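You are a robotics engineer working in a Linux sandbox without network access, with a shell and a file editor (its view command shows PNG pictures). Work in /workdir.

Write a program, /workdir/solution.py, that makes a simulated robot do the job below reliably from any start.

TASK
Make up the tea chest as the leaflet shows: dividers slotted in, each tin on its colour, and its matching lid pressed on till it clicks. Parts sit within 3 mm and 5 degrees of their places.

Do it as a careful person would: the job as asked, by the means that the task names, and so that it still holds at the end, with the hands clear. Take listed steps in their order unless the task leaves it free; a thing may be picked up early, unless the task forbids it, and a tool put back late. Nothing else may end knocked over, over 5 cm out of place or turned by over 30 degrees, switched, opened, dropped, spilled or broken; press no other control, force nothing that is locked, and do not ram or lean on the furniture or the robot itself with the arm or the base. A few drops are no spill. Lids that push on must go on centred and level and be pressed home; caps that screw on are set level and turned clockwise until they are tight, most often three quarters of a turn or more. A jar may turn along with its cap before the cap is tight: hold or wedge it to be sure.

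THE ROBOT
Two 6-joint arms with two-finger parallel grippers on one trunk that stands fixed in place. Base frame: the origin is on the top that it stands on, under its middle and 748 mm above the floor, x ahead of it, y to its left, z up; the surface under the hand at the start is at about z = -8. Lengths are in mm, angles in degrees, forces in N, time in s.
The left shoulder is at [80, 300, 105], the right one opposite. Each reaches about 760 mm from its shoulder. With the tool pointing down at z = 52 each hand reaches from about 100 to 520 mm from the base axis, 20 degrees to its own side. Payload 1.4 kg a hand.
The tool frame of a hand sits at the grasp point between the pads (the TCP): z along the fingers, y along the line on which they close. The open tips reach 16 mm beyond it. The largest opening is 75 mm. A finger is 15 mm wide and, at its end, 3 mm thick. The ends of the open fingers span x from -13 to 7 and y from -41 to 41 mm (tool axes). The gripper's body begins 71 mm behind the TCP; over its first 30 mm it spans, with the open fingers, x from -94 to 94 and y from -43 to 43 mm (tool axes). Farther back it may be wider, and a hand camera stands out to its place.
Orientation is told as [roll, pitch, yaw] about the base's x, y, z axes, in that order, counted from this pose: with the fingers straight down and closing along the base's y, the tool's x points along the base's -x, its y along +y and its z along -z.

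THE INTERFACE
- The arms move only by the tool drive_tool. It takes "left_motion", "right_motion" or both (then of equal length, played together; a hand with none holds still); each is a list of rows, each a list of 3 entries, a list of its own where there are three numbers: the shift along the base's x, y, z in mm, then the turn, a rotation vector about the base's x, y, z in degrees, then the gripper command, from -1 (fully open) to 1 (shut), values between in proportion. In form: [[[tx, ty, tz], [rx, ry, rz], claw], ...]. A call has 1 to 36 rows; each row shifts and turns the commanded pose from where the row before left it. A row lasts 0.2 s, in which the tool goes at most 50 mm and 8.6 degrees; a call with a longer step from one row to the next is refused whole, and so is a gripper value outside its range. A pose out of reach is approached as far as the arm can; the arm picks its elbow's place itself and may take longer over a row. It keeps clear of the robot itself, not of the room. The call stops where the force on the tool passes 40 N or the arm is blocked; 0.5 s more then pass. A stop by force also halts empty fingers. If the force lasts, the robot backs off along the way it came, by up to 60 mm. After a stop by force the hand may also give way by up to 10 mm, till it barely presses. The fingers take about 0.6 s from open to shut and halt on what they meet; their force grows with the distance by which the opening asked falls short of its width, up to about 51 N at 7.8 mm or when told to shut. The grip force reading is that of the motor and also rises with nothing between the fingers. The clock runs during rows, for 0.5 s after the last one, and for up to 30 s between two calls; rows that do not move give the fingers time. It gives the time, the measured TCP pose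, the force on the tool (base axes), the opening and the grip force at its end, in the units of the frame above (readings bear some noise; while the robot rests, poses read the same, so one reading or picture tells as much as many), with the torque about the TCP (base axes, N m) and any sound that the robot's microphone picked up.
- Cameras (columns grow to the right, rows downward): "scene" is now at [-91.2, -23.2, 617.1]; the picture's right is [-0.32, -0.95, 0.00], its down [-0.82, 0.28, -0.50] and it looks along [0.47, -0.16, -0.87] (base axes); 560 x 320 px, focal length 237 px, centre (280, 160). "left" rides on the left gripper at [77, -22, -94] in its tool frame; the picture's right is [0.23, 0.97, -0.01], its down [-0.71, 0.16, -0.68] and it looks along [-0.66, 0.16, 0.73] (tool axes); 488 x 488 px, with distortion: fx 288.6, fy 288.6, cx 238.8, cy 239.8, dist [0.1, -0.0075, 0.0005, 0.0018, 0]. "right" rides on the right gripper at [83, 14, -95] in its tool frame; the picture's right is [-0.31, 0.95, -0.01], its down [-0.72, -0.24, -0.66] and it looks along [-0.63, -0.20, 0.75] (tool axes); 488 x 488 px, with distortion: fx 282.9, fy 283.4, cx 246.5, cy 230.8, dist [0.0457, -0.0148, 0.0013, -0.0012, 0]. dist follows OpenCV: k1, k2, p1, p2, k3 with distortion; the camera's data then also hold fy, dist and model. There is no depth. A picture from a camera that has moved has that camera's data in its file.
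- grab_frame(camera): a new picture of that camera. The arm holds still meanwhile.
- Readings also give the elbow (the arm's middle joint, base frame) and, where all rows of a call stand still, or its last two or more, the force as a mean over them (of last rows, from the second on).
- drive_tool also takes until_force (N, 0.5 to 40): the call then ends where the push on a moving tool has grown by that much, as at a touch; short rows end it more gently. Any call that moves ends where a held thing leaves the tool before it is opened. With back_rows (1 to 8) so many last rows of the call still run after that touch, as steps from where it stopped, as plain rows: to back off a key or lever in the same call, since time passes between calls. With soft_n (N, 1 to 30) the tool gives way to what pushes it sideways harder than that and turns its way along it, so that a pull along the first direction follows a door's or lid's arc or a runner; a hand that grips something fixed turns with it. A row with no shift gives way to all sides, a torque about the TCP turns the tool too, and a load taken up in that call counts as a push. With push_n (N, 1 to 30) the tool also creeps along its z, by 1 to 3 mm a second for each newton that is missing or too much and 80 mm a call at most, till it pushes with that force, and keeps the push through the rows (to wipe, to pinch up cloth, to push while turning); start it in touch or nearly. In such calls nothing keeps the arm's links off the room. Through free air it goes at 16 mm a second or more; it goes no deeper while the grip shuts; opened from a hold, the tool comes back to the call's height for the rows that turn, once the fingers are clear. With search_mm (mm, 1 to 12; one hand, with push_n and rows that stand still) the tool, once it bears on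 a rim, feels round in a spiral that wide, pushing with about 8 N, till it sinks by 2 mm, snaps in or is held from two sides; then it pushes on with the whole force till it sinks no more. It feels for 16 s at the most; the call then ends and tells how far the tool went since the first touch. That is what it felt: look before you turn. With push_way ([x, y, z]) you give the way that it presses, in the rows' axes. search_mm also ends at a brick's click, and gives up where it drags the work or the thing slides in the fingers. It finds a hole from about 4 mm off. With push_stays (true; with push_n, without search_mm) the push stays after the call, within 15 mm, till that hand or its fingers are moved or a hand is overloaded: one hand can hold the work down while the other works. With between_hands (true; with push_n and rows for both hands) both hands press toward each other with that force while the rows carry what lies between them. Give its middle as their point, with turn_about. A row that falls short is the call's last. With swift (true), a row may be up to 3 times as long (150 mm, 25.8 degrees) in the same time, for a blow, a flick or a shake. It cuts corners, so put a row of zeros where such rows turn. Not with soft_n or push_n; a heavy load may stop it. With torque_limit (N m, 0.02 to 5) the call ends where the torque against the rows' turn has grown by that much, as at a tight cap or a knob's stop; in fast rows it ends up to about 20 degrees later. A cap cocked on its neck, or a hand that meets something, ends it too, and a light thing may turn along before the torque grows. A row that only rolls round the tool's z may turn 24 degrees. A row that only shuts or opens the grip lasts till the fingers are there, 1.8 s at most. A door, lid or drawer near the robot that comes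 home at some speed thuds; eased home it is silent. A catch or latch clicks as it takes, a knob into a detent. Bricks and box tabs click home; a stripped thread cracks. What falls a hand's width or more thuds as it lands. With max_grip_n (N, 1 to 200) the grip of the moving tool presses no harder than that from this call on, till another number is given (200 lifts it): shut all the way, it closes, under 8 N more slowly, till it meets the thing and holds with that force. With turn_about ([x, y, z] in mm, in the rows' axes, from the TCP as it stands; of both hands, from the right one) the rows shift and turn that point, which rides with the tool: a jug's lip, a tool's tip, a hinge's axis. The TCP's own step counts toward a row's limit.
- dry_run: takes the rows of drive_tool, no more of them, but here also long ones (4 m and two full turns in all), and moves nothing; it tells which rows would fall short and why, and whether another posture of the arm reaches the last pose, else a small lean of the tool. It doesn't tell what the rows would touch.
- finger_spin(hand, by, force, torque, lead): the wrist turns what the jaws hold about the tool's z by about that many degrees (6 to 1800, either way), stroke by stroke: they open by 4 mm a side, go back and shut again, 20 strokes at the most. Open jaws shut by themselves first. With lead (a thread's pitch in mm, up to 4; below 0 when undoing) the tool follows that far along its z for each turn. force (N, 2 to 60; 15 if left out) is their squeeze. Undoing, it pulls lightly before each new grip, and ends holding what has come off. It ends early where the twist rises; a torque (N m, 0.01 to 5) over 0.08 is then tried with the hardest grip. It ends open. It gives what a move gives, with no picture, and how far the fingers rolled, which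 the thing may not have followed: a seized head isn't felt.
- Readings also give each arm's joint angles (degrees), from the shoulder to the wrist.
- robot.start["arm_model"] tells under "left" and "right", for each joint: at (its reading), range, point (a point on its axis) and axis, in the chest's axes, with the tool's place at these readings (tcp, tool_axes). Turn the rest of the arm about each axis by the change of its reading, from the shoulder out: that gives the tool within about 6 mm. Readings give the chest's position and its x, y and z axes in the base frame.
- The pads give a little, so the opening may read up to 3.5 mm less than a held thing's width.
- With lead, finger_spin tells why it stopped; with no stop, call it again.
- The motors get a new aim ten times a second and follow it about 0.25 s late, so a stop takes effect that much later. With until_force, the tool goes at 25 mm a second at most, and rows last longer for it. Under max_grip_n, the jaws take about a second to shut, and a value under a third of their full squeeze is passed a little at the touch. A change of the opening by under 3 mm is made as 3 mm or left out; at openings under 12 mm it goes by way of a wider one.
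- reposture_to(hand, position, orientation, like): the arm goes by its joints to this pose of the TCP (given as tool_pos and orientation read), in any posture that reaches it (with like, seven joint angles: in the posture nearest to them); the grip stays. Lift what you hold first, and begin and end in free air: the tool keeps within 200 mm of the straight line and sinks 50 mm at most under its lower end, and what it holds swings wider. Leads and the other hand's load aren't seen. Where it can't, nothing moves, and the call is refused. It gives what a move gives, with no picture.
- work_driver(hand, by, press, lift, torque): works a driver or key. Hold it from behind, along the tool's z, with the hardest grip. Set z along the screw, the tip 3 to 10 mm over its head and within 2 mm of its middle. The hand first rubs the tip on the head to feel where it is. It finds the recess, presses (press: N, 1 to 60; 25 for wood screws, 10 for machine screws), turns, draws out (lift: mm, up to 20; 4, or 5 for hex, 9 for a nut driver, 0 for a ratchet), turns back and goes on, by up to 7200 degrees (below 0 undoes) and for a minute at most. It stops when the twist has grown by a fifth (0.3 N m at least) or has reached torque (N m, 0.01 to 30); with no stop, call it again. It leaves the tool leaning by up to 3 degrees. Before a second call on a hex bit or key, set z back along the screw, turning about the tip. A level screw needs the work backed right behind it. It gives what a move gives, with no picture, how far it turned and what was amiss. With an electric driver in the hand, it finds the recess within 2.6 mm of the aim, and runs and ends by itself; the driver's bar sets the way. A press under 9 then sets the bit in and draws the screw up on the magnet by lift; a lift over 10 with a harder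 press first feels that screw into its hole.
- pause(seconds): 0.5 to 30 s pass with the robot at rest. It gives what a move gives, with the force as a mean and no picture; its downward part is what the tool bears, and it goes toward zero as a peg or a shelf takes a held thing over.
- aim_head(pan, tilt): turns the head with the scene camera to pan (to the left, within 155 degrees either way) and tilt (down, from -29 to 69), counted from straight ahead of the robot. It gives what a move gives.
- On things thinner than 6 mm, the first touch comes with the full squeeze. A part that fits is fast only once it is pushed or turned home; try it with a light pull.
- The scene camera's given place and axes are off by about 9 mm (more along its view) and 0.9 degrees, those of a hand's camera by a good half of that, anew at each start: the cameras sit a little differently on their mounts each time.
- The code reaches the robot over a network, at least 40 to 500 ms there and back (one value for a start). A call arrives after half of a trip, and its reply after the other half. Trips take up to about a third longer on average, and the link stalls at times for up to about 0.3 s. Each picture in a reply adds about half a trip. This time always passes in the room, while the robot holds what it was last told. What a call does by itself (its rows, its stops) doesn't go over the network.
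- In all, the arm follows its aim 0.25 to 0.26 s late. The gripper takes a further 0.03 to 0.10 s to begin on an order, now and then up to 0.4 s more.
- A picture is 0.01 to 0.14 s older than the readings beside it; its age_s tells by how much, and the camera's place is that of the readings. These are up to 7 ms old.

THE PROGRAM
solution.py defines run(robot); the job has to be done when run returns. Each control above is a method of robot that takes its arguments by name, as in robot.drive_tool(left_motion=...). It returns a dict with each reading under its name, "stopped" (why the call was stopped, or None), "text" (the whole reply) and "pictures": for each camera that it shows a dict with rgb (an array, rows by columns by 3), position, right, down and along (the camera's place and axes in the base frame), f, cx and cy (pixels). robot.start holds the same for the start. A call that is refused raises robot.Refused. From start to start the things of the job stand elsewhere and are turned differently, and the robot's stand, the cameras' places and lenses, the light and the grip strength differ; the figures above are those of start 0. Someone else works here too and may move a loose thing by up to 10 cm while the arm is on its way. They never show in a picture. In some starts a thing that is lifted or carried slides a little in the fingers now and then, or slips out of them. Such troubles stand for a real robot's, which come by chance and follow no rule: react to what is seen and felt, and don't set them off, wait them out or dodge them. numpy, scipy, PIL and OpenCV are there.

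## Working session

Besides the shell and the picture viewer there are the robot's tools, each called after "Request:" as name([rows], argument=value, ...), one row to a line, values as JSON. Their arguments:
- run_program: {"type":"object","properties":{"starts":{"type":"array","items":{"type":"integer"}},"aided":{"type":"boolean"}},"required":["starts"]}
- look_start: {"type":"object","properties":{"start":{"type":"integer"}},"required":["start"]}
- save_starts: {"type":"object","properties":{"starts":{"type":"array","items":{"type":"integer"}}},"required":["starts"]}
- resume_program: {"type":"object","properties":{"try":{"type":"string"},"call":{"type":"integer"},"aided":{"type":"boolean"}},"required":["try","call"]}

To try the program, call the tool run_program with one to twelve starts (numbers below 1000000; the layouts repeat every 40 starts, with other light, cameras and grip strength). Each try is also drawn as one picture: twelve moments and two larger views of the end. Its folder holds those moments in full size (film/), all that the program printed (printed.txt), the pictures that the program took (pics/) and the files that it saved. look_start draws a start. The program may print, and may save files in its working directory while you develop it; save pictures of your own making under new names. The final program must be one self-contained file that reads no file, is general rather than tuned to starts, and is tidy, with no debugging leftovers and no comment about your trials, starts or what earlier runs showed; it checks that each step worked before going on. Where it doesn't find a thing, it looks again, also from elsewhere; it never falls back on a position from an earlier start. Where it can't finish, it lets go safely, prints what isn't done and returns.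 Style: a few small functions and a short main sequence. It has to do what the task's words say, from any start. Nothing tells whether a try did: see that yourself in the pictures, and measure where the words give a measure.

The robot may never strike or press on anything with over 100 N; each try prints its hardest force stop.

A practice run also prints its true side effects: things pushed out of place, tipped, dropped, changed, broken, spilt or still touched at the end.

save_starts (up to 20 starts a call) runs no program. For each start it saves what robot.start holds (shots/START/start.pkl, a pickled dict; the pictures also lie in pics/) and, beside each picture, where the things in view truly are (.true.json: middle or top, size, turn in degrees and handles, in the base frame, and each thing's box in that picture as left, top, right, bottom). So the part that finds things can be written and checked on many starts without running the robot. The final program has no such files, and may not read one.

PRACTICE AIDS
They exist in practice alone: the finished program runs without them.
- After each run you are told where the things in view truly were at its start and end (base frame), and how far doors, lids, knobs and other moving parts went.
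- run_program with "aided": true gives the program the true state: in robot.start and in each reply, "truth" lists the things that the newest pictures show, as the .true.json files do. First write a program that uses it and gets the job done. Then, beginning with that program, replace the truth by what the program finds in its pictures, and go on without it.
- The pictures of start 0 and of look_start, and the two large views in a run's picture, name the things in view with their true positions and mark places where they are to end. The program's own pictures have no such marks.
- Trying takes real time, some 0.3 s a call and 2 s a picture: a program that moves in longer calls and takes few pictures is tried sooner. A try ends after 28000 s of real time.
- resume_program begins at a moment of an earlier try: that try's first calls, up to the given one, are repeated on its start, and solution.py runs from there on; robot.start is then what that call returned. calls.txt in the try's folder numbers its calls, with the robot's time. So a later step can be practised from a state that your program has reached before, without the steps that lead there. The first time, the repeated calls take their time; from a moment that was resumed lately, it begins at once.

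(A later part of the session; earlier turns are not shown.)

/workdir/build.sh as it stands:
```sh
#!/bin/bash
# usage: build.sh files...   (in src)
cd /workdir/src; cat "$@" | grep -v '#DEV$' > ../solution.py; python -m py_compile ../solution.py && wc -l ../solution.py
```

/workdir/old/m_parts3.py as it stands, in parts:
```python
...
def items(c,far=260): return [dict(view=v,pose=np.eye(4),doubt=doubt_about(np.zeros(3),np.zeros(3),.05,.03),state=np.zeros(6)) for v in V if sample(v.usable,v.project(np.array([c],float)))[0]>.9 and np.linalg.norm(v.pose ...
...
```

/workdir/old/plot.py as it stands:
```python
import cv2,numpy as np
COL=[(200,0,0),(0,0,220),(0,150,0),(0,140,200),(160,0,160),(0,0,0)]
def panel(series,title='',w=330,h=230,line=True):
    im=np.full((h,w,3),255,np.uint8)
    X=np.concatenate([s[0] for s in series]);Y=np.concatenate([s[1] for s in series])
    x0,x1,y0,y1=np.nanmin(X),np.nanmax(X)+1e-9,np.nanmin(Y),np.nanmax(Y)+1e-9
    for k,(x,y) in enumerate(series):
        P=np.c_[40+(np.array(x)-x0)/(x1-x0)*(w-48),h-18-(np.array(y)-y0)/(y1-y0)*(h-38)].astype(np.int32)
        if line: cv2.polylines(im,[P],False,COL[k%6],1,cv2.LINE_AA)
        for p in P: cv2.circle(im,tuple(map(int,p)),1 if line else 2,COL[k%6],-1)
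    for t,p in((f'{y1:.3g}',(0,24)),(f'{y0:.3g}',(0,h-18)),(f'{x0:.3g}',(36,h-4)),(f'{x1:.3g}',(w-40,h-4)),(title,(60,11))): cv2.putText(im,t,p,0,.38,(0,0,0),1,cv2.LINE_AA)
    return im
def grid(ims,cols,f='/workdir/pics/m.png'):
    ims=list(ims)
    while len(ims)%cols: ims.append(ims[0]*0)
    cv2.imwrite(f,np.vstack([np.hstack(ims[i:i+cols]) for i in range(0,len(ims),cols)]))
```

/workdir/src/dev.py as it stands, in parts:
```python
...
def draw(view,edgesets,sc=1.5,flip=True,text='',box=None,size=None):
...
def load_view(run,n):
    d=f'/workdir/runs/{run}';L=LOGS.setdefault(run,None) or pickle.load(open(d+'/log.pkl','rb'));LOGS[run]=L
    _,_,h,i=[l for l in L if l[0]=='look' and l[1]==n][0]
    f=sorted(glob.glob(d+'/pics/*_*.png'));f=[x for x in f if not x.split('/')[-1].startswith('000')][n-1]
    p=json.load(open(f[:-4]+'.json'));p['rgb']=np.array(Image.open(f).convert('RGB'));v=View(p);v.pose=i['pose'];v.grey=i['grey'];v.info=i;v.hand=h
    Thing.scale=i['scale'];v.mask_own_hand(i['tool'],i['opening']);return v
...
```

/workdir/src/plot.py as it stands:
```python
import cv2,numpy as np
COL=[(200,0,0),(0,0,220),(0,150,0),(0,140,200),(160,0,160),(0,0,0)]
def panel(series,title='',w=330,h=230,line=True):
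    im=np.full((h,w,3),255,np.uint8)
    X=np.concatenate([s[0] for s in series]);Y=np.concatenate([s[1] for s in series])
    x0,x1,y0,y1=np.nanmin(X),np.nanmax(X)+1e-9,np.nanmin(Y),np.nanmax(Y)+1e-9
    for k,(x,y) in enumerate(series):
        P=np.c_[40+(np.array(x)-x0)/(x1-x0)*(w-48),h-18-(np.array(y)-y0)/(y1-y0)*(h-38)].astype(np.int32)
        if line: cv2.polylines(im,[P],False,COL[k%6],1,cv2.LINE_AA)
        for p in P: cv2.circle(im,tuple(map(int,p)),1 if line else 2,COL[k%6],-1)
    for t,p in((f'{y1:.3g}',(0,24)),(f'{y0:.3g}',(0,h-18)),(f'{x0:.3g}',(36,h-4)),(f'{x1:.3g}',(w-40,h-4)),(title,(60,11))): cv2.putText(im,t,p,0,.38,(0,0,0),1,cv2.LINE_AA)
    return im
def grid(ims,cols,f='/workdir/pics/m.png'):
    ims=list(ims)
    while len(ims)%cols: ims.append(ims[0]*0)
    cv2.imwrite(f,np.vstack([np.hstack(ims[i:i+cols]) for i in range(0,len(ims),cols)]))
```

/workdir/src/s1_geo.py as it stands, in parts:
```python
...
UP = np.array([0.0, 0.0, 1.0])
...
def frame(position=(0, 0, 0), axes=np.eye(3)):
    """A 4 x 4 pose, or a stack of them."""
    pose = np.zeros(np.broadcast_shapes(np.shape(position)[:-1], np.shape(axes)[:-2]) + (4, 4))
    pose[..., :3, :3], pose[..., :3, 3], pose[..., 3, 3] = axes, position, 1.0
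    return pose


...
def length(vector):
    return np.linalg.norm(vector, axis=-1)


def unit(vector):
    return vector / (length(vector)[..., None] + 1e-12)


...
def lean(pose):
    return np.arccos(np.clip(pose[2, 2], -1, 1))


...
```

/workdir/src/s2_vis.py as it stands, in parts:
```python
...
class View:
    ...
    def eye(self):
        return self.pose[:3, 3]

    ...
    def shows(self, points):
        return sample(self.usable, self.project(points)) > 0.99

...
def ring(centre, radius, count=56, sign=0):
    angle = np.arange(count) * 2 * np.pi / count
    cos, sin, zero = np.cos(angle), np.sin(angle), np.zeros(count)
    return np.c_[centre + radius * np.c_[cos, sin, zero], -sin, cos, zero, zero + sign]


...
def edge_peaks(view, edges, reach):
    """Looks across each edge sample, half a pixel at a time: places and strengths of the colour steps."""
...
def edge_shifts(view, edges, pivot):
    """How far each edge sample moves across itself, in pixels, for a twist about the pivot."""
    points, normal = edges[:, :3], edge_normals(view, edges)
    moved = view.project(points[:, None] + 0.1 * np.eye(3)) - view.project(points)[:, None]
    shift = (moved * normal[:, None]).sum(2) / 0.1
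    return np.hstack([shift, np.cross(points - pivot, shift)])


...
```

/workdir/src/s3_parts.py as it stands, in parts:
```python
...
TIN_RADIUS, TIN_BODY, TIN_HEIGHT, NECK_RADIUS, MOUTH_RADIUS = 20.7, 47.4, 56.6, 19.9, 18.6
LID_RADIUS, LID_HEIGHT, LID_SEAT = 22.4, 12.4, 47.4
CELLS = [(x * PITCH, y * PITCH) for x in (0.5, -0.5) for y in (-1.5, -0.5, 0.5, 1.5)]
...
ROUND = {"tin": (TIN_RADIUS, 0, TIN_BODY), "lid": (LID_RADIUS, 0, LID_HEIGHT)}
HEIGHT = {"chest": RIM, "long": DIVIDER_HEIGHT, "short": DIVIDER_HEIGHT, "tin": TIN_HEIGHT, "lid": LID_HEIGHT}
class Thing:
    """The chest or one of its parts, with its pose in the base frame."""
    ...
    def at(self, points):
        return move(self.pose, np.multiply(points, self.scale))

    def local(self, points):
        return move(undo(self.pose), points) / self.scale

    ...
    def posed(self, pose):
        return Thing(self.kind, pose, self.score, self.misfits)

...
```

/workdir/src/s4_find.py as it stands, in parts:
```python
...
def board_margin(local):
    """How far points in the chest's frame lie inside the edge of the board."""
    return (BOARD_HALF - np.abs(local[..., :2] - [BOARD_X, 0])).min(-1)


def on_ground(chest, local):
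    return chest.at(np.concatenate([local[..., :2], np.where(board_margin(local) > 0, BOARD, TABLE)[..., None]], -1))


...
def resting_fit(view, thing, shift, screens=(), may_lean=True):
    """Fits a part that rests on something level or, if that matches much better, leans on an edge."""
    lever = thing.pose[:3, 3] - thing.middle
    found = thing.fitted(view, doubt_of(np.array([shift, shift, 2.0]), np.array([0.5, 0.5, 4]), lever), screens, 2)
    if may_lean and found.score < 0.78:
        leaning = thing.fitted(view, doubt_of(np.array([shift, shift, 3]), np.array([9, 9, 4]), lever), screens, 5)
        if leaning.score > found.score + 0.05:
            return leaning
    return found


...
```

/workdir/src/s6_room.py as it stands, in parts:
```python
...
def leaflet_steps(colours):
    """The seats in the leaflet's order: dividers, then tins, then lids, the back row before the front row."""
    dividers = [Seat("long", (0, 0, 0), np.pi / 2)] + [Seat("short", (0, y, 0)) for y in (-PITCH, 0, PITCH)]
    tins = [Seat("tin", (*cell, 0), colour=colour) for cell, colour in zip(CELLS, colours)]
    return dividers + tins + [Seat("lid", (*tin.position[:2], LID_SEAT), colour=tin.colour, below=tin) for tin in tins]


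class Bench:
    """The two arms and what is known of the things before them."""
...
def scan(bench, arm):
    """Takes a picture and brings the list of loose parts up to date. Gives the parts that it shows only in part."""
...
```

View /workdir/pics/m.png

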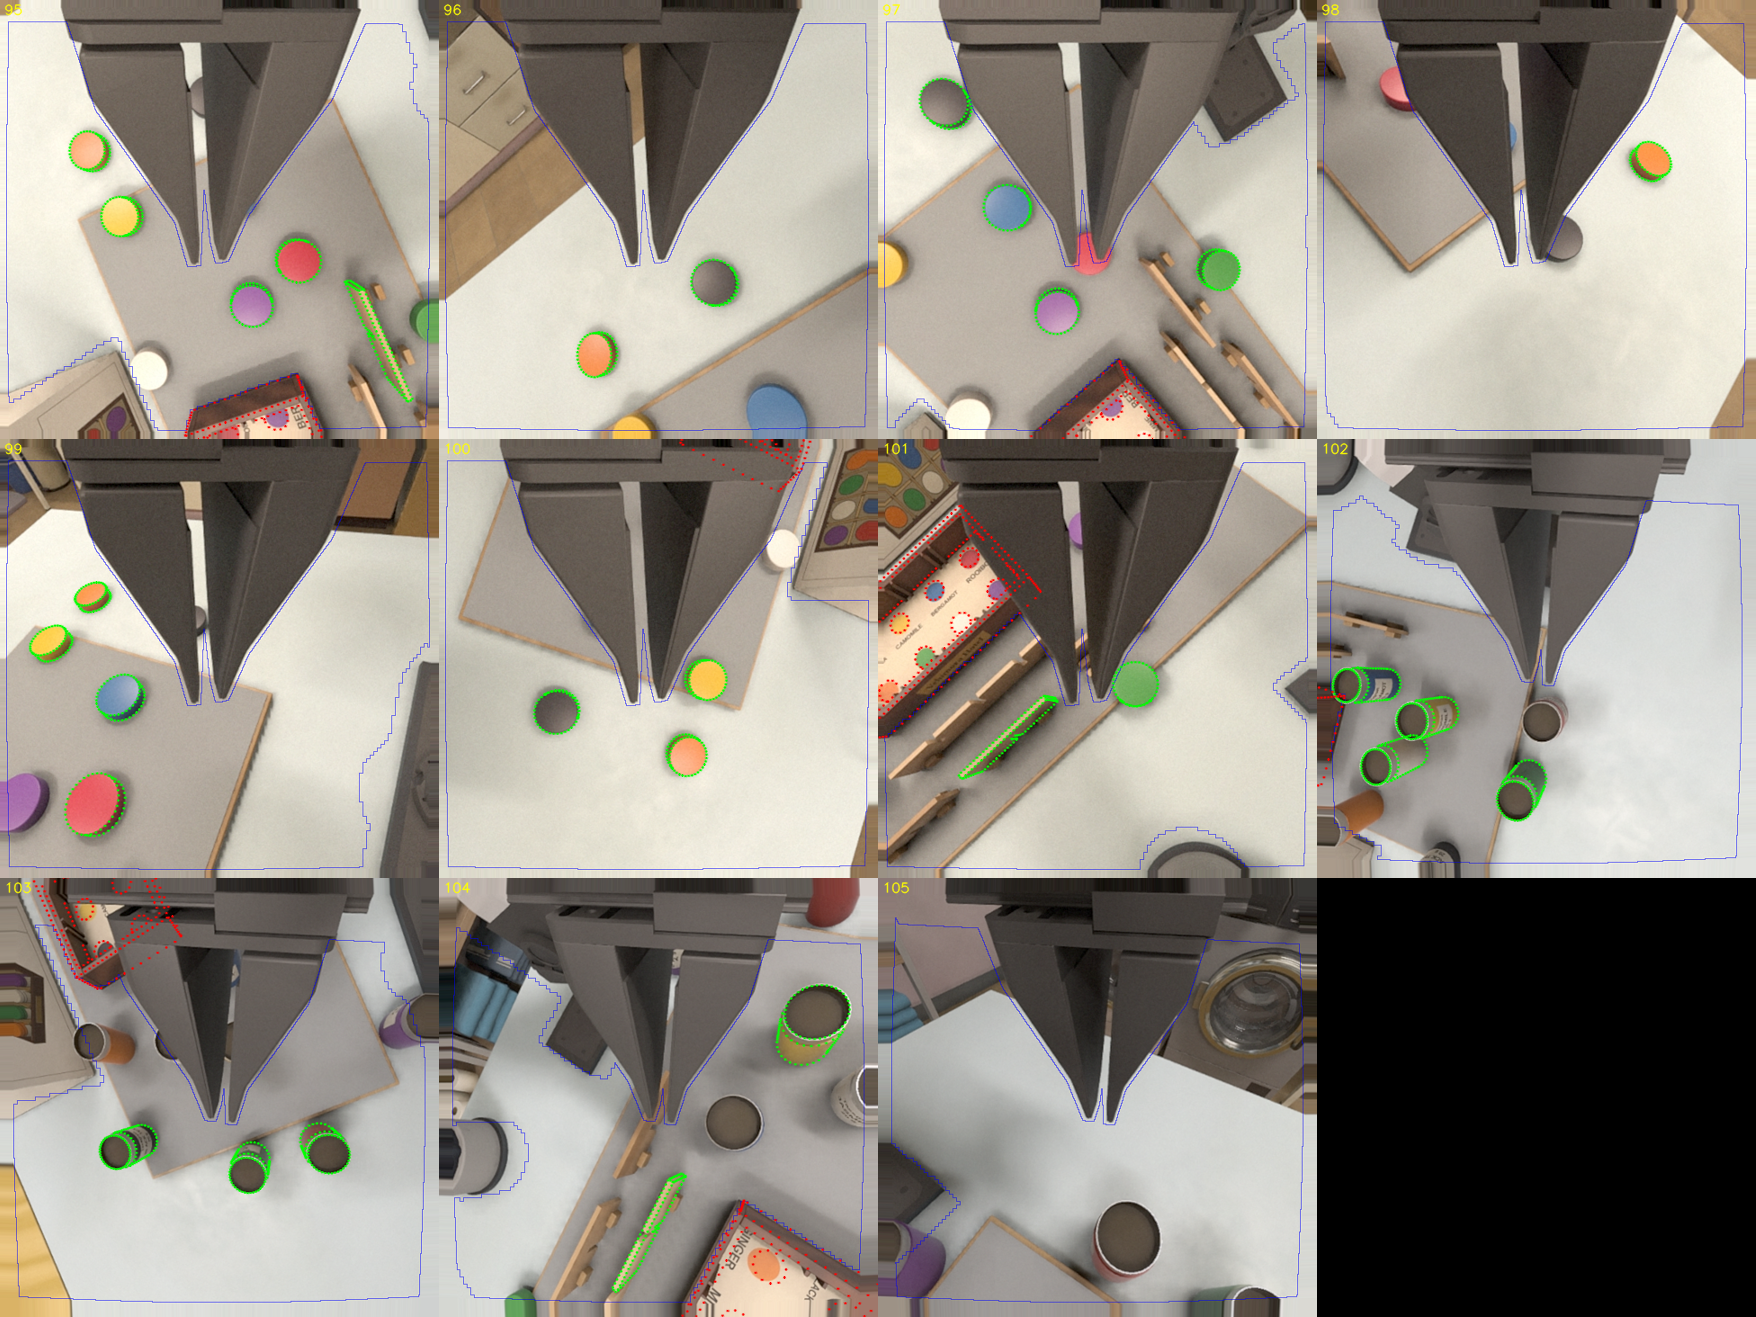

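```bash
cd /workdir/src; cat > t2.py <<'E'
from dev import *
from s8_job import *
run='011_start6';ims=[]
for n,x,y,h in ((99,105,405,48),(96,375,455,45),(99,135,288,40),(104,412,160,55),(105,277,405,55),(102,75,275,48),(103,275,320,36),(103,115,185,42)):
    v=load_view(run,n);ims.append(draw(v,[],box=((487-x,487-y),h),size=400))
grid(ims,4)
E
python t2.py; ls ../runs; ls ../runs/006*/pics | grep png | wc -l
```

```text
002_start1
005_start6
006_start17
006_start6
006_start8
007_start6
008_start8
009_start6
009_start9
010_start6
010_start9
011_start18
011_start30
011_start6
011_start9
012_start6
216
```

View /workdir/pics/m.png

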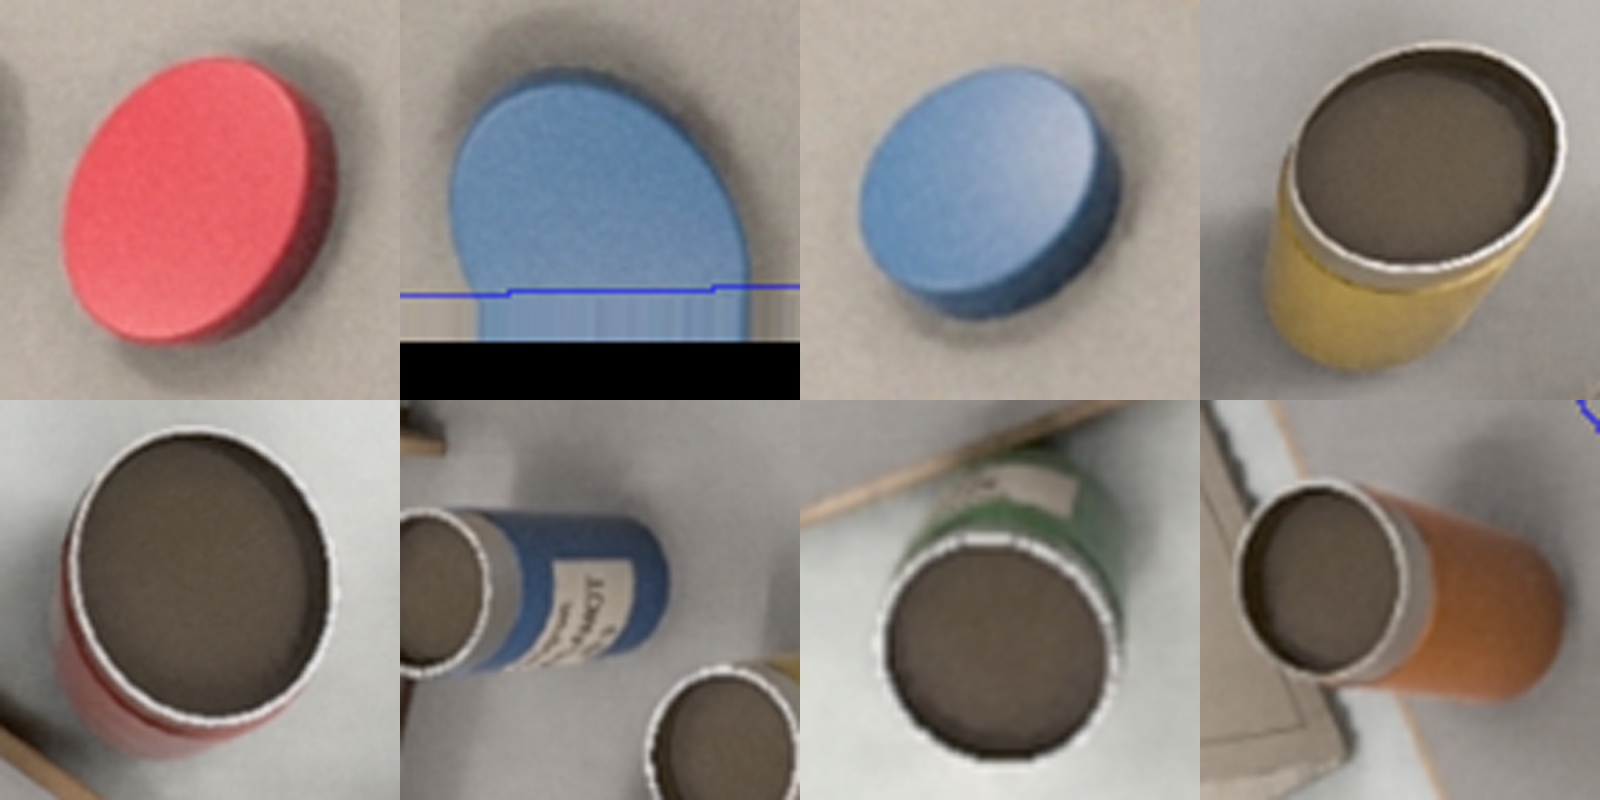

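```bash
cd /workdir/src; cat > t2.py <<'E'
from dev import *
from s8_job import *
import s3_parts
class R: pass
S=[]
for s in (6,9,18,30):
    r=R();r.start=pickle.load(open(f'../shots/{s}/start.pkl','rb'));b=Bench(r);b.seats=leaflet_steps([0,4,2,7,5,6,3,1]);run=f'011_start{s}'
    for n in range(95,106):
        try: v=load_view(run,n)
        except IndexError: break
        b.chest.pose=v.info['chest'];a=R();a.look=lambda:v;old=list(b.loose);g=scan(b,a)
        for t in b.loose:
            if t not in old and t.kind in ROUND and lean(t.pose)<.05 and abs(board_margin(b.chest.local(t.middle)))>25:
                gz=on_ground(b.chest,b.chest.local(t.middle))[2]
                S.append((v,t,gz,Thing.scale,s))
pickle.dump(S,open('/tmp/S.pkl','wb'))
E
python t2.py; cat > t3.py <<'E'
from dev import *
from s8_job import *
S=pickle.load(open('/tmp/S.pkl','rb'))
# fit each ring on its own (x,y,radius) in its plane
def ringfit(v,t,z,r,sign,sel):
    c=t.at(z*UP);x=np.r_[c[:2],r*Thing.scale]
    for w in (1.5,1.2,1,.8,.7,.7):
        e=ring(np.r_[x[:2],c[2]],x[2],80,sign);a=np.arange(80)*2*np.pi/80;rad=np.c_[np.cos(a),np.sin(a),0*a]
        ok=v.shows(e[:,:3])&sel(rad@unit((v.eye-c)*[1,1,0]));e=e[ok];rad=rad[ok]
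        p,st,_=edge_peaks(v,e,4);pull=st*np.exp(-.5*(p/w)**2);er=p[np.arange(len(e)),pull.argmax(1)];wt=pull.max(1)
        sh=edge_shifts(v,e,c)[:,:3];J=np.c_[sh[:,:2],(sh*rad).sum(1)]
        x+=np.linalg.solve((J.T*wt)@J+.01*np.eye(3),(J.T*wt)@er)
    return x[2]/Thing.scale,wt.mean()
out={}
for v,t,gz,sc,s in S:
    Thing.scale=sc;top=t.at(HEIGHT[t.kind]*UP);k=(gz+t.height-v.eye[2])/(top[2]-v.eye[2]);t=t.posed(frame(v.eye+k*(top-v.eye)-t.height*UP))
    d=length(t.middle-v.eye)
    if t.kind=='lid': out.setdefault('lid',[]).append((d,k,ringfit(v,t,LID_HEIGHT,21.5,0,lambda c:c>-2)[0]))
    else: out.setdefault('tin',[]).append((d,k,ringfit(v,t,TIN_HEIGHT,18.5,1,lambda c:c>-2)[0],ringfit(v,t,TIN_HEIGHT,19.9,-1,lambda c:c>-2)[0]))
for k,o in out.items():
    o=np.array(sorted(o));print(k);print(np.array([np.median(c,0) for c in np.array_split(o,7)]).round(3).tolist())
E
python t3.py
```

```text
lid
[[289.824, 0.959, 21.259], [312.751, 0.961, 21.348], [333.816, 0.966, 21.077], [350.168, 0.961, 21.112], [366.846, 0.964, 21.142], [400.575, 0.967, 20.897], [441.85, 0.968, 20.844]]
tin
[[280.252, 1.005, 18.703, 20.575], [295.623, 0.994, 18.542, 20.659], [307.341, 1.005, 18.757, 20.651], [322.839, 0.997, 18.605, 20.493], [343.195, 0.982, 18.176, 20.359], [356.445, 1.006, 18.744, 21.091], [372.779, 0.982, 18.367, 20.418]]
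```

```bash
cd /workdir/src; sed -i 's/LID_RADIUS, LID_HEIGHT, LID_SEAT = 22.4, 12.4, 47.4/LID_RADIUS, LID_HEIGHT, LID_SEAT = 21.5, 12.4, 47.4/' s3_parts.py; sed -i 's/np.array(\[shift, shift, 2.0\])/np.array([shift, shift, 0.5])/; s/np.array(\[shift, shift, 3\])/np.array([shift, shift, 1.5])/' s4_find.py; ../build.sh s[1-9]_*.py dbg.py
```

```text
1520 ../solution.py
```

Request:
run_program(starts=[6,8], aided=true)

```text
start 6: the program ran to its end; ended at 828 s after 420 calls; force stops 0; side effects: none; picture: runs/013_start6/film.png
truly, at the start (base frame, mm): long divider middle [275.0, 52.0, 23.0], turned 94.0 degrees; short divider middle [216.0, 186.0, 23.0], turned 94.0 degrees; short divider middle [227.0, 48.0, 23.0], turned 94.0 degrees; short divider middle [254.0, -88.0, 23.0], turned 94.0 degrees; black tea tin middle [458.0, 386.0, 32.0], turned -83.0 degrees; yellow tea tin middle [293.0, 323.0, 32.0], turned 173.0 degrees; blue tea tin middle [285.0, 231.0, 32.0], turned 153.0 degrees; orange tea tin middle [444.0, 264.0, 32.0], turned 41.0 degrees; green tea tin middle [329.0, 452.0, 22.0], turned 15.0 degrees; white tea tin middle [354.0, 298.0, 32.0], turned -12.0 degrees; black tin lid middle [331.0, -377.0, -1.0], turned -175.0 degrees; yellow tin lid middle [466.0, -286.0, 10.0], turned 42.0 degrees; blue tin lid middle [339.0, -263.0, 10.0], turned -141.0 degrees; red tin lid middle [299.0, -178.0, 10.0], turned 158.0 degrees; orange tin lid middle [482.0, -372.0, -1.0], turned -123.0 degrees; green tin lid middle [192.0, -80.0, 10.0], turned -163.0 degrees
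truly, at the end (base frame, mm): long divider middle [389.0, 61.0, 28.0], turned 95.0 degrees; short divider middle [384.0, 118.0, 28.0], turned -175.0 degrees; short divider middle [389.0, 61.0, 28.0], turned -175.0 degrees; short divider middle [393.0, 4.0, 28.0], turned 4.0 degrees; black tea tin middle [413.0, 147.0, 38.0], turned -139.0 degrees; yellow tea tin middle [416.0, 91.0, 38.0], turned 130.0 degrees; blue tea tin middle [421.0, 34.0, 38.0], turned 133.0 degrees; red tea tin middle [426.0, -23.0, 38.0], turned 148.0 degrees; orange tea tin middle [444.0, 264.0, 32.0], turned 41.0 degrees; green tea tin middle [329.0, 452.0, 22.0], turned 15.0 degrees; white tea tin middle [354.0, 298.0, 32.0], turned -12.0 degrees; purple tea tin middle [132.0, 361.0, 22.0], turned 9.0 degrees; black tin lid middle [331.0, -377.0, -1.0], turned -175.0 degrees; yellow tin lid middle [466.0, -286.0, 10.0], turned 42.0 degrees; blue tin lid middle [339.0, -263.0, 10.0], turned -141.0 degrees; red tin lid middle [299.0, -178.0, 10.0], turned 158.0 degrees
purple tin a pose was out of reach
purple tin a pose was out of reach
purple tin a pose was out of reach
purple tin a pose was out of reach
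['run:1517', 'run:1434', 'fill:1426', 'slide:815', 'glide:810', 'follow:799', 'send:792'] Setback('a pose was out of reach')
calls 420 pics 104 real 764 cpu 49 clock 828.4

start 8: the program ran to its end; ended at 644 s after 278 calls; force stops 0; side effects: wj tin is still touched; picture: runs/013_start8/film.png
truly, at the start (base frame, mm): long divider middle [263.0, 28.0, 28.0], turned 94.0 degrees; short divider middle [207.0, 161.0, 28.0], turned 94.0 degrees; short divider middle [216.0, 25.0, 28.0], turned 94.0 degrees; short divider middle [226.0, -112.0, 28.0], turned 94.0 degrees; black tea tin middle [313.0, 233.0, 37.0], turned -166.0 degrees; yellow tea tin middle [457.0, 445.0, 27.0], turned -88.0 degrees; blue tea tin middle [214.0, 276.0, 37.0], turned 106.0 degrees; red tea tin middle [403.0, 223.0, 37.0], turned 55.0 degrees; orange tea tin middle [287.0, 301.0, 37.0], turned -33.0 degrees; green tea tin middle [135.0, 216.0, 32.0], turned 104.0 degrees; white tea tin middle [409.0, 381.0, 37.0], turned -87.0 degrees; black tin lid middle [467.0, -316.0, 15.0], turned 136.0 degrees; yellow tin lid middle [350.0, -267.0, 15.0], turned -152.0 degrees; blue tin lid middle [401.0, -123.0, 15.0], turned 155.0 degrees; red tin lid middle [469.0, -160.0, 15.0], turned -107.0 degrees; orange tin lid middle [289.0, -155.0, 15.0], turned -40.0 degrees
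truly, at the end (base frame, mm): long divider middle [376.0, 36.0, 33.0], turned 94.0 degrees; short divider middle [373.0, 92.0, 34.0], turned -176.0 degrees; short divider middle [377.0, 36.0, 34.0], turned -176.0 degrees; short divider middle [381.0, -20.0, 34.0], turned 4.0 degrees; black tea tin middle [313.0, 233.0, 37.0], turned -166.0 degrees; yellow tea tin middle [457.0, 445.0, 27.0], turned -88.0 degrees; blue tea tin middle [215.0, 276.0, 37.0], turned 106.0 degrees; red tea tin middle [411.0, -46.0, 46.0], turned 19.0 degrees; green tea tin middle [135.0, 216.0, 32.0], turned 104.0 degrees; purple tea tin middle [221.0, 436.0, 27.0], turned 37.0 degrees; black tin lid middle [467.0, -316.0, 15.0], turned 136.0 degrees; yellow tin lid middle [350.0, -267.0, 15.0], turned -152.0 degrees; blue tin lid middle [401.0, -123.0, 15.0], turned 155.0 degrees; red tin lid middle [469.0, -160.0, 15.0], turned -107.0 degrees; orange tin lid middle [289.0, -155.0, 15.0], turned -40.0 degrees; green tin lid middle [224.0, -232.0, 15.0], turned -143.0 degrees
red tin it does not sit well in the fingers
['run:1517', 'run:1434', 'fill:1417', 'put_in:1402', 'stand_tin:1383', 'line_up:1350', 'check_hold:1311'] Setback('it does not sit well in the fingers')
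calls 278 pics 77 real 592 cpu 43 clock 644.3
```

```bash
cd /workdir; cut -c1-260 runs/013_start6/dbg.txt | head -120
```

```text
[97s p14] calib scale 1.0033 [384.61  58.9   10.9 ] 14 rms [0.64 0.81 0.49 0.08 0.19 0.1 ] [0.02 0.   0.1  1.43 0.45 1.72] [-0.04 -0.01  0.07  2.06  1.01 -1.62]
[97s p14] calib scale 1.0031 [384.54  58.86  10.88] 14 rms [0.63 0.8  0.48 0.08 0.19 0.09] [0.01 0.   0.1  1.43 0.45 1.73] [-0.04 -0.01  0.08  2.07  1.01 -1.76]
[101s p14]   set_jaws 12.0 [ 0.3  0.   0.   0.1  0.1 -0.1] open 11.5
[103s p14]   set_jaws 12.0 [ 0.1 -0.1 -0.1 -0.   0.  -0. ] open 11.5
[107s p15] scan right 4 4
[117s p16] scan right 4 4
[131s p17] scan right 9 9
[139s p18] scan right 12 12
[143s p19] scan right 12 12
[150s p20] scan right 13 13
[155s p21] scan right 14 14
[167s p22] scan right 15 15
[176s p23] scan right 16 16
[182s p24] scan right 17 17
[188s p25] scan right 19 18
[207s p26] scan left 20 19
[211s p27] scan left 21 19
[222s p28] scan left 21 19
[227s p29] scan left 21 19
[234s p30] scan left 21 19
[238s p31] scan left 21 19
[248s p32] scan left 21 19
[256s p33] scan left 21 19
[262s p34] scan left 21 19
[268s p35] scan left 21 19
[279s p36] scan right 21 19
[282s p37] scan right 21 19
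[290s p38] scan right 21 19
[290s p38] STOCK ['red tin [242. 454.  23.] ln0 s0.88', 'white tin [126. 363.  24.] ln1 s0.71', 'white lid [ 485. -116.   11.] ln0 s0.83', 'short [272.  -6.  24.] ln1 s0.67', 'red lid [ 291. -179.   10.] ln1 s0.88 m1.0', 'purple lid [ 352. -150.   10.] ln1 s0.
[291s p38]   set_jaws 12.0 [ 0.1  0.   0.   0.  -0.  -0. ] open 11.5
[293s p38]   set_jaws 12.0 [0. 0. 0. 0. 0. 0.] open 11.5
[298s p39] scan right 20 18
[305s p40] scan right 20 18
[323s p41] scan left 20 18
[334s p42] scan left 20 18
[340s p43] scan left 20 18
[346s p44] scan left 20 18
[351s p45] scan left 21 20
[351s p45] STOCK ['red tin [242. 454.  23.] ln0 s0.88', 'white tin [126. 363.  24.] ln1 s0.71', 'white lid [ 485. -116.   11.] ln0 s0.83', 'white tin [325. 454.  23.] ln0 s0.79', 'orange tin [242. 449.  16.] ln83 s0.59', 'white tin [454. 388.  36.] ln1 s0.77',
[351s p45] PLAN long divider long [268.  49.  24.] ln0 s0.75 left tilt 6 x -29 via None 0.0s
[354s p45]   set_jaws 75.0 [-0.1 -0.1 -0.   0.  -0.  -0. ] open 73.9
[360s p46]    fit long 0.79 [-0.1  2.4 -0.2 -0.1 -0.1  0.1]
[360s p46]    fit short 0.77 [ 0.   0.9 -0.1 -0.7 -0.   0.1]
[363s p47]    fit long 0.79 [ 0.1  0.2 -0.4 -0.1  0.   0.1]
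[365s p47]   set_jaws 15.7 [-0.1 -0.1 -0.  -0.   0.  -0. ] open 15.0
[367s p47]   settle 1 [-0.5  0.4 -0.6 -0.  -0.  -0. ]
[369s p47]   settle 0 [ 0.  -0.3 -0.5  0.3  0.2  0.1]
[370s p47]   set_jaws 0.0 [ 0.1  0.1  0.1 -0.  -0.   0.1] open 3.8
[372s p48]    fit long 0.82 [-0.1 -0.9  0.  -0.9  0.1 -0.2]
[379s p49]    fit long 0.83 [ 0.2  0.6 -0.8  0.8 -0.1  0.2]
[379s p49]    fit chest 0.75 [ 0.   2.3 -0.1 -0.1 -0.4  0.3]
[384s p49]   settle 3 [ 0.1  0.2  0.3  0.2 -0.   0.1]
[384s p50]    fit long 0.83 [ 0.   0.  -0.1  0.  -0.   0. ]
[384s p50]    fit chest 0.77 [-0.7  1.2 -0.3 -0.1 -0.4  0.1]
[385s p50]   settle 1 [-0.3 -0.2  0.3  0.5 -0.2 -0.2]
[385s p51]    fit long 0.82 [ 0.   0.  -0.1  0.1 -0.   0. ]
[385s p51]    fit chest 0.77 [-0.6  1.3 -0.3 -0.1 -0.3  0.1]
[385s p51]   settle 0 [-0.2 -0.2  0.3  0.4 -0.1 -0.1]
[385s p51]   over [ 0.2  0.2 35.6 -0.4  0.1  0.1]
[387s p51]   sink 10.7 [-0.4  0.9 -8.1  0.8  1.   0.1] open 3.8
[387s p51]   over [-0.9  1.6 27.1  0.4  1.1  0.2]
[390s p51]   over [-0.7  0.8 -0.6  0.2  0.2 -0.1]
[390s p51]   over [-0.7  0.8 -0.6  0.2  0.2 -0.1]
[390s p51]   over [-0.7  0.8 -0.6  0.2  0.2 -0.1]
[391s p51]   set_jaws 12.7 [ 0.1  0.2  0.  -0.   0.   0. ] open 12.8
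[393s p51] DONE long divider [-1.17  2.13 -0.9 ] calls 146
[393s p51] PLAN short divider short [245. -87.  25.] ln1 s0.74 right tilt 12 x -22 via None 0.0s
[404s p51]   set_jaws 75.0 [ 0.2  0.1 -0.  -0.   0.   0.1] open 73.9
[412s p52]    fit short 0.82 [ 1.2 -3.2 -0.6 -0.6 -0.2 -0.6]
[412s p52]    fit lid 0.30 [ 3.7  3.8 -0.3  0.4 -0.  -0.2]
[412s p52]    fit lid 0.83 [ 2.4  7.6  5.8  0.9 -0.5 -0. ]
[415s p53]    fit short 0.79 [ 0.2  0.5 -0.7  0.3 -0.1  0. ]
[415s p53]    fit lid 0.83 [ 0.1 -0.3  0.8 -0.2  0.  -0. ]
[416s p53]   set_jaws 15.7 [ 0.2 -0.1  0.   0.   0.  -0.1] open 15.7
[418s p53]   settle 1 [ 0.2 -0.5  0.2 -0.1 -0.5  0.1]
[422s p53]   settle 2 [ 0.3 -0.2  0.4 -0.2 -0.8  0. ]
[423s p53]   set_jaws 0.0 [ 0.1 -0.1  0.  -0.  -0.  -0. ] open 3.8
[426s p54]    fit short 0.75 [-0.3  2.2 -0.2  1.8  0.1  0.4]
[435s p55]    fit short 0.85 [-0.   0.1 -0.1 -0.1  0.3  0.1]
[435s p55]    fit chest 0.73 [-0.1 -1.6 -0.1 -0.   0.  -0.2]
[438s p55]   settle 2 [-0.  -0.3 -0.8  0.   0.2 -0.1]
[438s p56]    fit short 0.86 [-0.   0.1  0.1 -0.  -0.   0.1]
[438s p56]    fit chest 0.77 [-0.4 -1.6 -0.5 -0.1 -0.1 -0.1]
[438s p56]   settle 0 [-0.2 -0.4 -1.4  0.   0.1 -0.1]
[438s p56]   over [ 0.2  0.4 37.3 -0.  -0.1  0.1]
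[441s p56]   sink 12.4 [-1.   0.3 -7.5 -0.6  0.8  0.1] open 3.8
[441s p56]   over [-1.4  0.3 29.3 -0.7  0.7  0.2]
[442s p57]    fit short 0.85 [-0.   0.   0.1 -0.  -0.   0. ]
[442s p57]    fit chest 0.78 [-1.  -1.1 -0.5 -0.   0.  -0. ]
[445s p57]   settle 3 [ 0.3 -0.5 -1.6 -0.2 -0.3  0. ]
[445s p58]    fit short 0.84 [-0.   0.   0.1 -0.  -0.   0. ]
[445s p58]    fit chest 0.78 [-0.6 -1.2 -0.5 -0.  -0.  -0. ]
[448s p58]   settle 2 [-0.1  0.4 -1.8  0.1 -0.1  0. ]
[448s p59]    fit short 0.84 [-0.   0.   0.2  0.  -0.1 -0. ]
[448s p59]    fit chest 0.78 [-0.9 -1.2 -0.6 -0.1 -0.   0. ]
[449s p59]   settle 1 [ 0.   0.  -1.8  0.  -0.1  0.1]
[449s p59]   over [-0.  -0.  37.7 -0.   0.1 -0.1]
[451s p59]   sink 12.8 [-0.1  1.3 -9.  -0.5  0.8  0.1] open 3.8
[451s p59]   over [-0.6  1.  28.3 -0.5  0.9  0. ]
[454s p59]   over [ 0.1  0.2  2.1  0.2 -0.   0.2]
[456s p59]   press 3 [-0.5 -0.5 -2.4 -0.   0.2 -0. ] open 3.8 F [2.6, 2.9, 8.7]
[456s p59]   over [-0.5 -0.4 -0.4  0.2  0.1  0.2]
[456s p59]   over [-0.5 -0.4 -0.4  0.2  0.1  0.2]
[457s p59]   set_jaws 12.7 [ 0.   0.1  0.1  0.  -0.   0. ] open 12.8
[460s p59] DONE short divider [-0.48 -1.47 -0.92] calls 185
[460s p59] PLAN short divider short [221.  47.  24.] ln1 s0.79 left tilt 12 x 32 via None 0.0s
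[472s p59]   set_jaws 75.0 [-0.1  0.1  0.   0.   0.   0. ] open 74.2
[481s p60]    fit short 0.78 [-0.8 -0.5 -0.3  0.1 -0.2 -0.2]
[483s p61]    fit short 0.77 [-0.1  0.2 -0.3  0.1  0.2 -0.1]
[485s p61]   set_jaws 15.7 [ 0.4  0.2  0.  -0.   0.   0.1] open 16.0
[486s p61]   settle 1 [-0.1 -1.5  0.6 -0.2 -0.1 -0.3]
[490s p61]   settle 2 [-0.1 -0.2  0.1 -0.2 -0.4 -0.1]
[492s p61]   set_jaws 0.0 [ 0.   0.1 -0.   0.   0.   0. ] open 3.8
[494s p62]    fit short 0.83 [ 0.4 -0.9 -1.9 -0.8  0.1 -0.2]
[503s p63]    fit short 0.86 [-0.2 -0.2  0.3 -0.1  0.6  0.1]
[503s p63]    fit chest 0.80 [-0.1  1.   0.  -0.  -0.2 -0.1]
[506s p63]   settle 2 [ 0.   0.2  0.2  0.  -0.2 -0.2]
[506s p64]    fit short 0.88 [-0.   0.  -0.   0.  -0.1 -0. ]
[506s p64]    fit chest 0.80 [-0.4  0.6 -0.2 -0.  -0.1  0. ]
[506s p64]   settle 0 [-0.2 -0.2  0.1 -0.   0.  -0.1]
```

View /workdir/runs/013_start6/film.png

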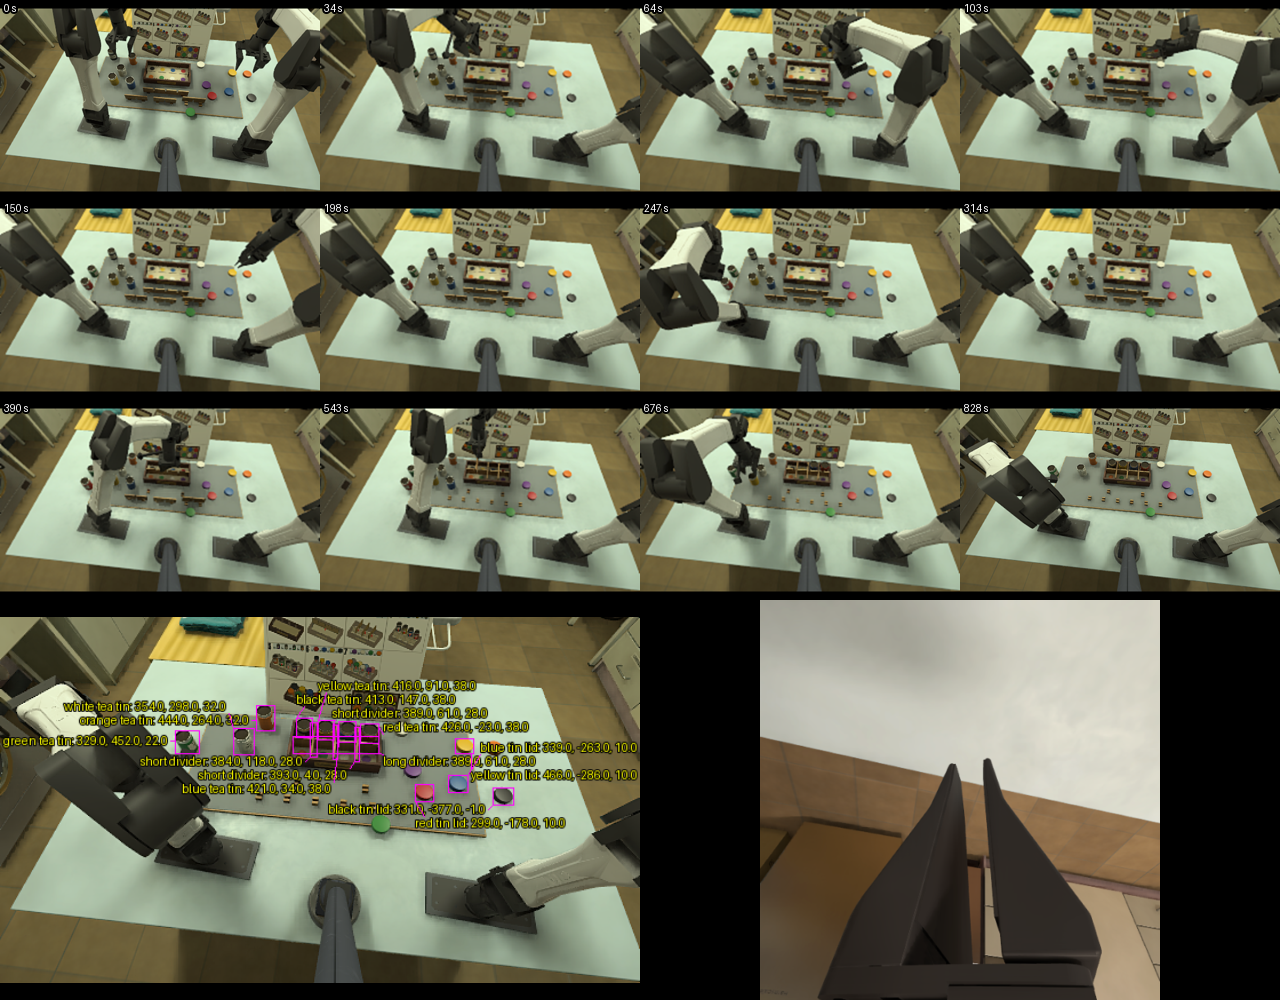

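```bash
cd /workdir; grep -n "PLAN" runs/013_start6/dbg.txt | cut -c1-150; awk '/PLAN black tin/,0' runs/013_start6/dbg.txt | cut -c1-330 | head -52; echo; awk '/PLAN red tin/,0' runs/013_start8/dbg.txt | cut -c1-200 | head -50
```

```text
40:[351s p45] PLAN long divider long [268.  49.  24.] ln0 s0.75 left tilt 6 x -29 via None 0.0s
67:[393s p51] PLAN short divider short [245. -87.  25.] ln1 s0.74 right tilt 12 x -22 via None 0.0s
106:[460s p59] PLAN short divider short [221.  47.  24.] ln1 s0.79 left tilt 12 x 32 via None 0.0s
130:[517s p64] PLAN short divider short [211. 184.  24.] ln0 s0.75 left tilt 6 x 32 via None 0.0s
154:[556s p69] PLAN red tin red tin [242. 454.  23.] ln0 s0.88 left tilt 17 x 0 via None 0.1s
186:[612s p76] PLAN blue tin blue tin [278. 230.  33.] ln0 s0.82 left tilt 12 x 0 via None 0.1s
214:[665s p83] PLAN yellow tin yellow tin [288. 323.  33.] ln1 s0.85 left tilt 12 x 0 via None 0.1s
244:[728s p91] PLAN black tin white tin [454. 388.  36.] ln1 s0.77 left tilt 12 x 0 via None 0.1s
271:[772s p98] PLAN purple tin white tin [126. 363.  24.] ln1 s0.71 left tilt -7 x 0 via None 0.1s
278:[788s p99] PLAN purple tin white tin [126. 364.  24.] ln6 s0.71 left tilt -15 x 0 via None 0.1s
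288:[802s p101] PLAN purple tin white tin [126. 363.  24.] ln4 s0.71 left tilt -15 x 0 via None 0.1s
298:[816s p103] PLAN purple tin white tin [126. 363.  24.] ln5 s0.71 left tilt -15 x 0 via None 0.1s
[728s p91] PLAN black tin white tin [454. 388.  36.] ln1 s0.77 left tilt 12 x 0 via None 0.1s
[730s p91]   set_jaws 75.0 [ 0.2  0.1 -0.1 -0.  -0.   0. ] open 73.9
[734s p92]    fit tin 0.76 [-0.2 -1.1 -0.8  0.2  0.2  0.3]
[734s p92]    fit tin 0.77 [ 0.  -1.1 -1.3  0.2  0.3 -0. ]
[737s p93]    fit tin 0.71 [-0.4 -0.4  0.4  0.4 -0.3  0. ]
[737s p93]    fit tin 0.72 [-0.4 -0.4  0.5  0.4 -0.4 -0. ]
[738s p93]   set_jaws 52.5 [ 0.   0.   0.1  0.  -0.  -0. ] open 51.8
[740s p93]   settle 1 [-1.  -0.1 -0.2  0.1  0.3  0. ]
[744s p93]   settle 2 [-0.6  0.2  1.2  0.6  0.  -0. ]
[745s p93]   set_jaws 0.0 [-0.   0.   0.   0.1  0.  -0. ] open 40.6
[748s p94]    fit tin 0.84 [ 0.3  0.2 -0.3  0.4 -0.5  0. ]
[755s p95]    fit tin 0.65 [-0.1  0.  -0.3  0.1  0.2 -0. ]
[755s p95]    fit chest 0.75 [-0.3  1.4 -0.3 -0.   0.1  0.1]
[757s p95]   settle 1 [-0.1  0.2  0.5  0.  -0.  -0. ]
[757s p96]    fit tin 0.66 [-0.3 -0.   0.1 -0.   0.1  0. ]
[757s p96]    fit chest 0.76 [ 0.   1.9 -0.6  0.   0.1  0.2]
[759s p96]   settle 1 [ 0.4  0.3  0.2 -0.1 -0.1 -0.1]
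[761s p97]    fit tin 0.57 [-1.3  1.1  0.8  0.4  0.5  0. ]
[761s p97]    fit chest 0.77 [-0.6  1.4 -1.   0.1 -0.   0.1]
[766s p97]   settle 4 [-0.5  0.2 -1.4  0.1 -0.4 -0.2]
[766s p98]    fit tin 0.58 [-0.2  0.1  0.1 -0.   0.1  0. ]
[766s p98]    fit chest 0.76 [-0.3  2.1 -0.7  0.1 -0.4  0.3]
[767s p98]   settle 1 [-0.8  0.2 -1.1 -0.1 -0.8  0. ]
[767s p98]   over [ 0.8 -0.2  4.1  0.1  0.8 -0. ]
[768s p98]   sink 6.6 [-0.7  0.1 -2.8  0.2  0.5 -0. ] open 40.3
[770s p98]   set_jaws 49.5 [ 0.  -0.   0.1 -0.  -0.   0. ] open 48.3
[772s p98] DONE black tin [-0.94  2.29  0.85] calls 380
[772s p98] PLAN purple tin white tin [126. 363.  24.] ln1 s0.71 left tilt -7 x 0 via None 0.1s
[773s p98]   set_jaws 75.0 [ 0.1 -0.   0.  -0.1  0.   0. ] open 74.2
[780s p99]    fit tin 0.66 [-0.4 -0.7  0.9  0.4  0.1  0.2]
[780s p99]    fit tin 0.76 [-0.2  3.9  0.5  5.  -0.3 -0. ]
[783s p99] call 384 drive_tool ["left hand out of reach, approached as far as the arm can: row 7 (row 7: the arm would meet the robot's body; short by 6.0 mm and 1.0 degrees)"]
[785s p99] SETBACK a pose was out of reach
[786s p99]   set_jaws 84.2 [-0.  -0.1 -0.  -0.   0.  -0. ] open 74.2
[788s p99] PLAN purple tin white tin [126. 364.  24.] ln6 s0.71 left tilt -15 x 0 via None 0.1s
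[789s p99]   set_jaws 75.0 [-0.  -0.   0.2  0.2 -0.1  0. ] open 74.2
[792s p100]    fit tin 0.76 [ 0.4 -1.1 -0.2 -0.5 -0.1 -1. ]
[792s p100]    fit tin 0.77 [-0.1  3.8 -0.7  4.3  0.2 -0. ]
[794s p101]    fit tin 0.68 [-0.7 -0.3  0.3 -0.9  0.3  1.3]
[794s p101]    fit tin 0.72 [-0.8 -1.   0.5 -1.5  0.6 -0. ]
[796s p101]   set_jaws 52.5 [ 0.   0.1  0.2  0.2 -0.1  0. ] open 51.5
[797s p101] call 395 drive_tool ["left hand out of reach, approached as far as the arm can: row 2 (row 2: the arm would meet the robot's body; short by 6.0 mm and 1.0 degrees)"]
[799s p101] SETBACK a pose was out of reach
[800s p101]   set_jaws 61.5 [-0.  -0.1 -0.  -0.   0.  -0. ] open 60.5
[802s p101] PLAN purple tin white tin [126. 363.  24.] ln4 s0.71 left tilt -15 x 0 via None 0.1s
[804s p101]   set_jaws 75.0 [ 1.3  1.3 -0.3  0.3 -0.4  0. ] open 74.2
[806s p102]    fit tin 0.76 [ 0.2 -0.2  0.2  0.1 -0.2 -0.8]
[806s p102]    fit tin 0.76 [-0.6  4.2 -0.2  4.5  0.5 -0. ]
[808s p103]    fit tin 0.70 [ 0.2  0.1 -0.1  0.1  0.1  0.4]
[808s p103]    fit tin 0.72 [-0.1 -1.4  0.6 -1.   0.6 -0. ]
[810s p103]   set_jaws 52.5 [-0.  -0.   0.   0.1 -0.  -0. ] open 51.5
[811s p103] call 406 drive_tool ["left hand out of reach, approached as far as the arm can: row 2 (row 2: the arm would meet the robot's body; short by 5.0 mm and 0.0 degrees)"]

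[604s p71] PLAN red tin red tin [394. 284.  38.] ln0 s0.70 left tilt 22 x 0 via None 0.1s
[606s p71]   set_jaws 75.0 [-0.3 -0.3 -0.   0.  -0.  -0.1] open 74.2
[610s p72]    fit tin 0.80 [ 0.1  1.1  0.6  0.3 -0.3 -0.1]
[613s p73]    fit tin 0.72 [-0.3 -0.7  1.1 -0.2 -0.5 -0.3]
[614s p73]   set_jaws 52.1 [-0.   0.1 -0.  -0.   0.   0.1] open 51.1
[616s p73]   settle 1 [ 0.6  0.   0.3  0.  -0.1 -0.2]
[618s p73]   settle 0 [-0.3 -0.3 -0.7 -0.1 -0.1  0.2]
[620s p73]   set_jaws 0.0 [ 0.  -0.2  0.1 -0.1 -0.  -0. ] open 40.3
[623s p74]    fit tin 0.80 [0.4 0.  0.2 0.2 0.  0. ]
[632s p75]    fit tin 0.65 [-0.5  0.3 -0.1  0.3  0.4  0. ]
[632s p75]    fit chest 0.82 [-0.2 -0.9  0.5 -0.3 -0.  -0. ]
[640s p75]   settle 6 [ 0.  -0.7  1.2 -0.   0.  -0. ]
[640s p76]    fit tin 0.67 [-0.1  0.  -0.   0.1  0.2  0. ]
[640s p76]    fit chest 0.81 [-0.5 -0.9  0.1 -0.3 -0.  -0. ]
[641s p76]   settle 1 [ 0.3 -0.2  0.7  0.  -0.4  0. ]
[644s p77]    fit tin 0.48 [ 0.2 -0.7 -0.4 -0.2  0.1 -0. ]
[644s p77]    fit tin 0.49 [ 0.9 -1.6 -0.8 -0.6  0.  -0. ]
[644s p77] SETBACK it does not sit well in the fingers
```

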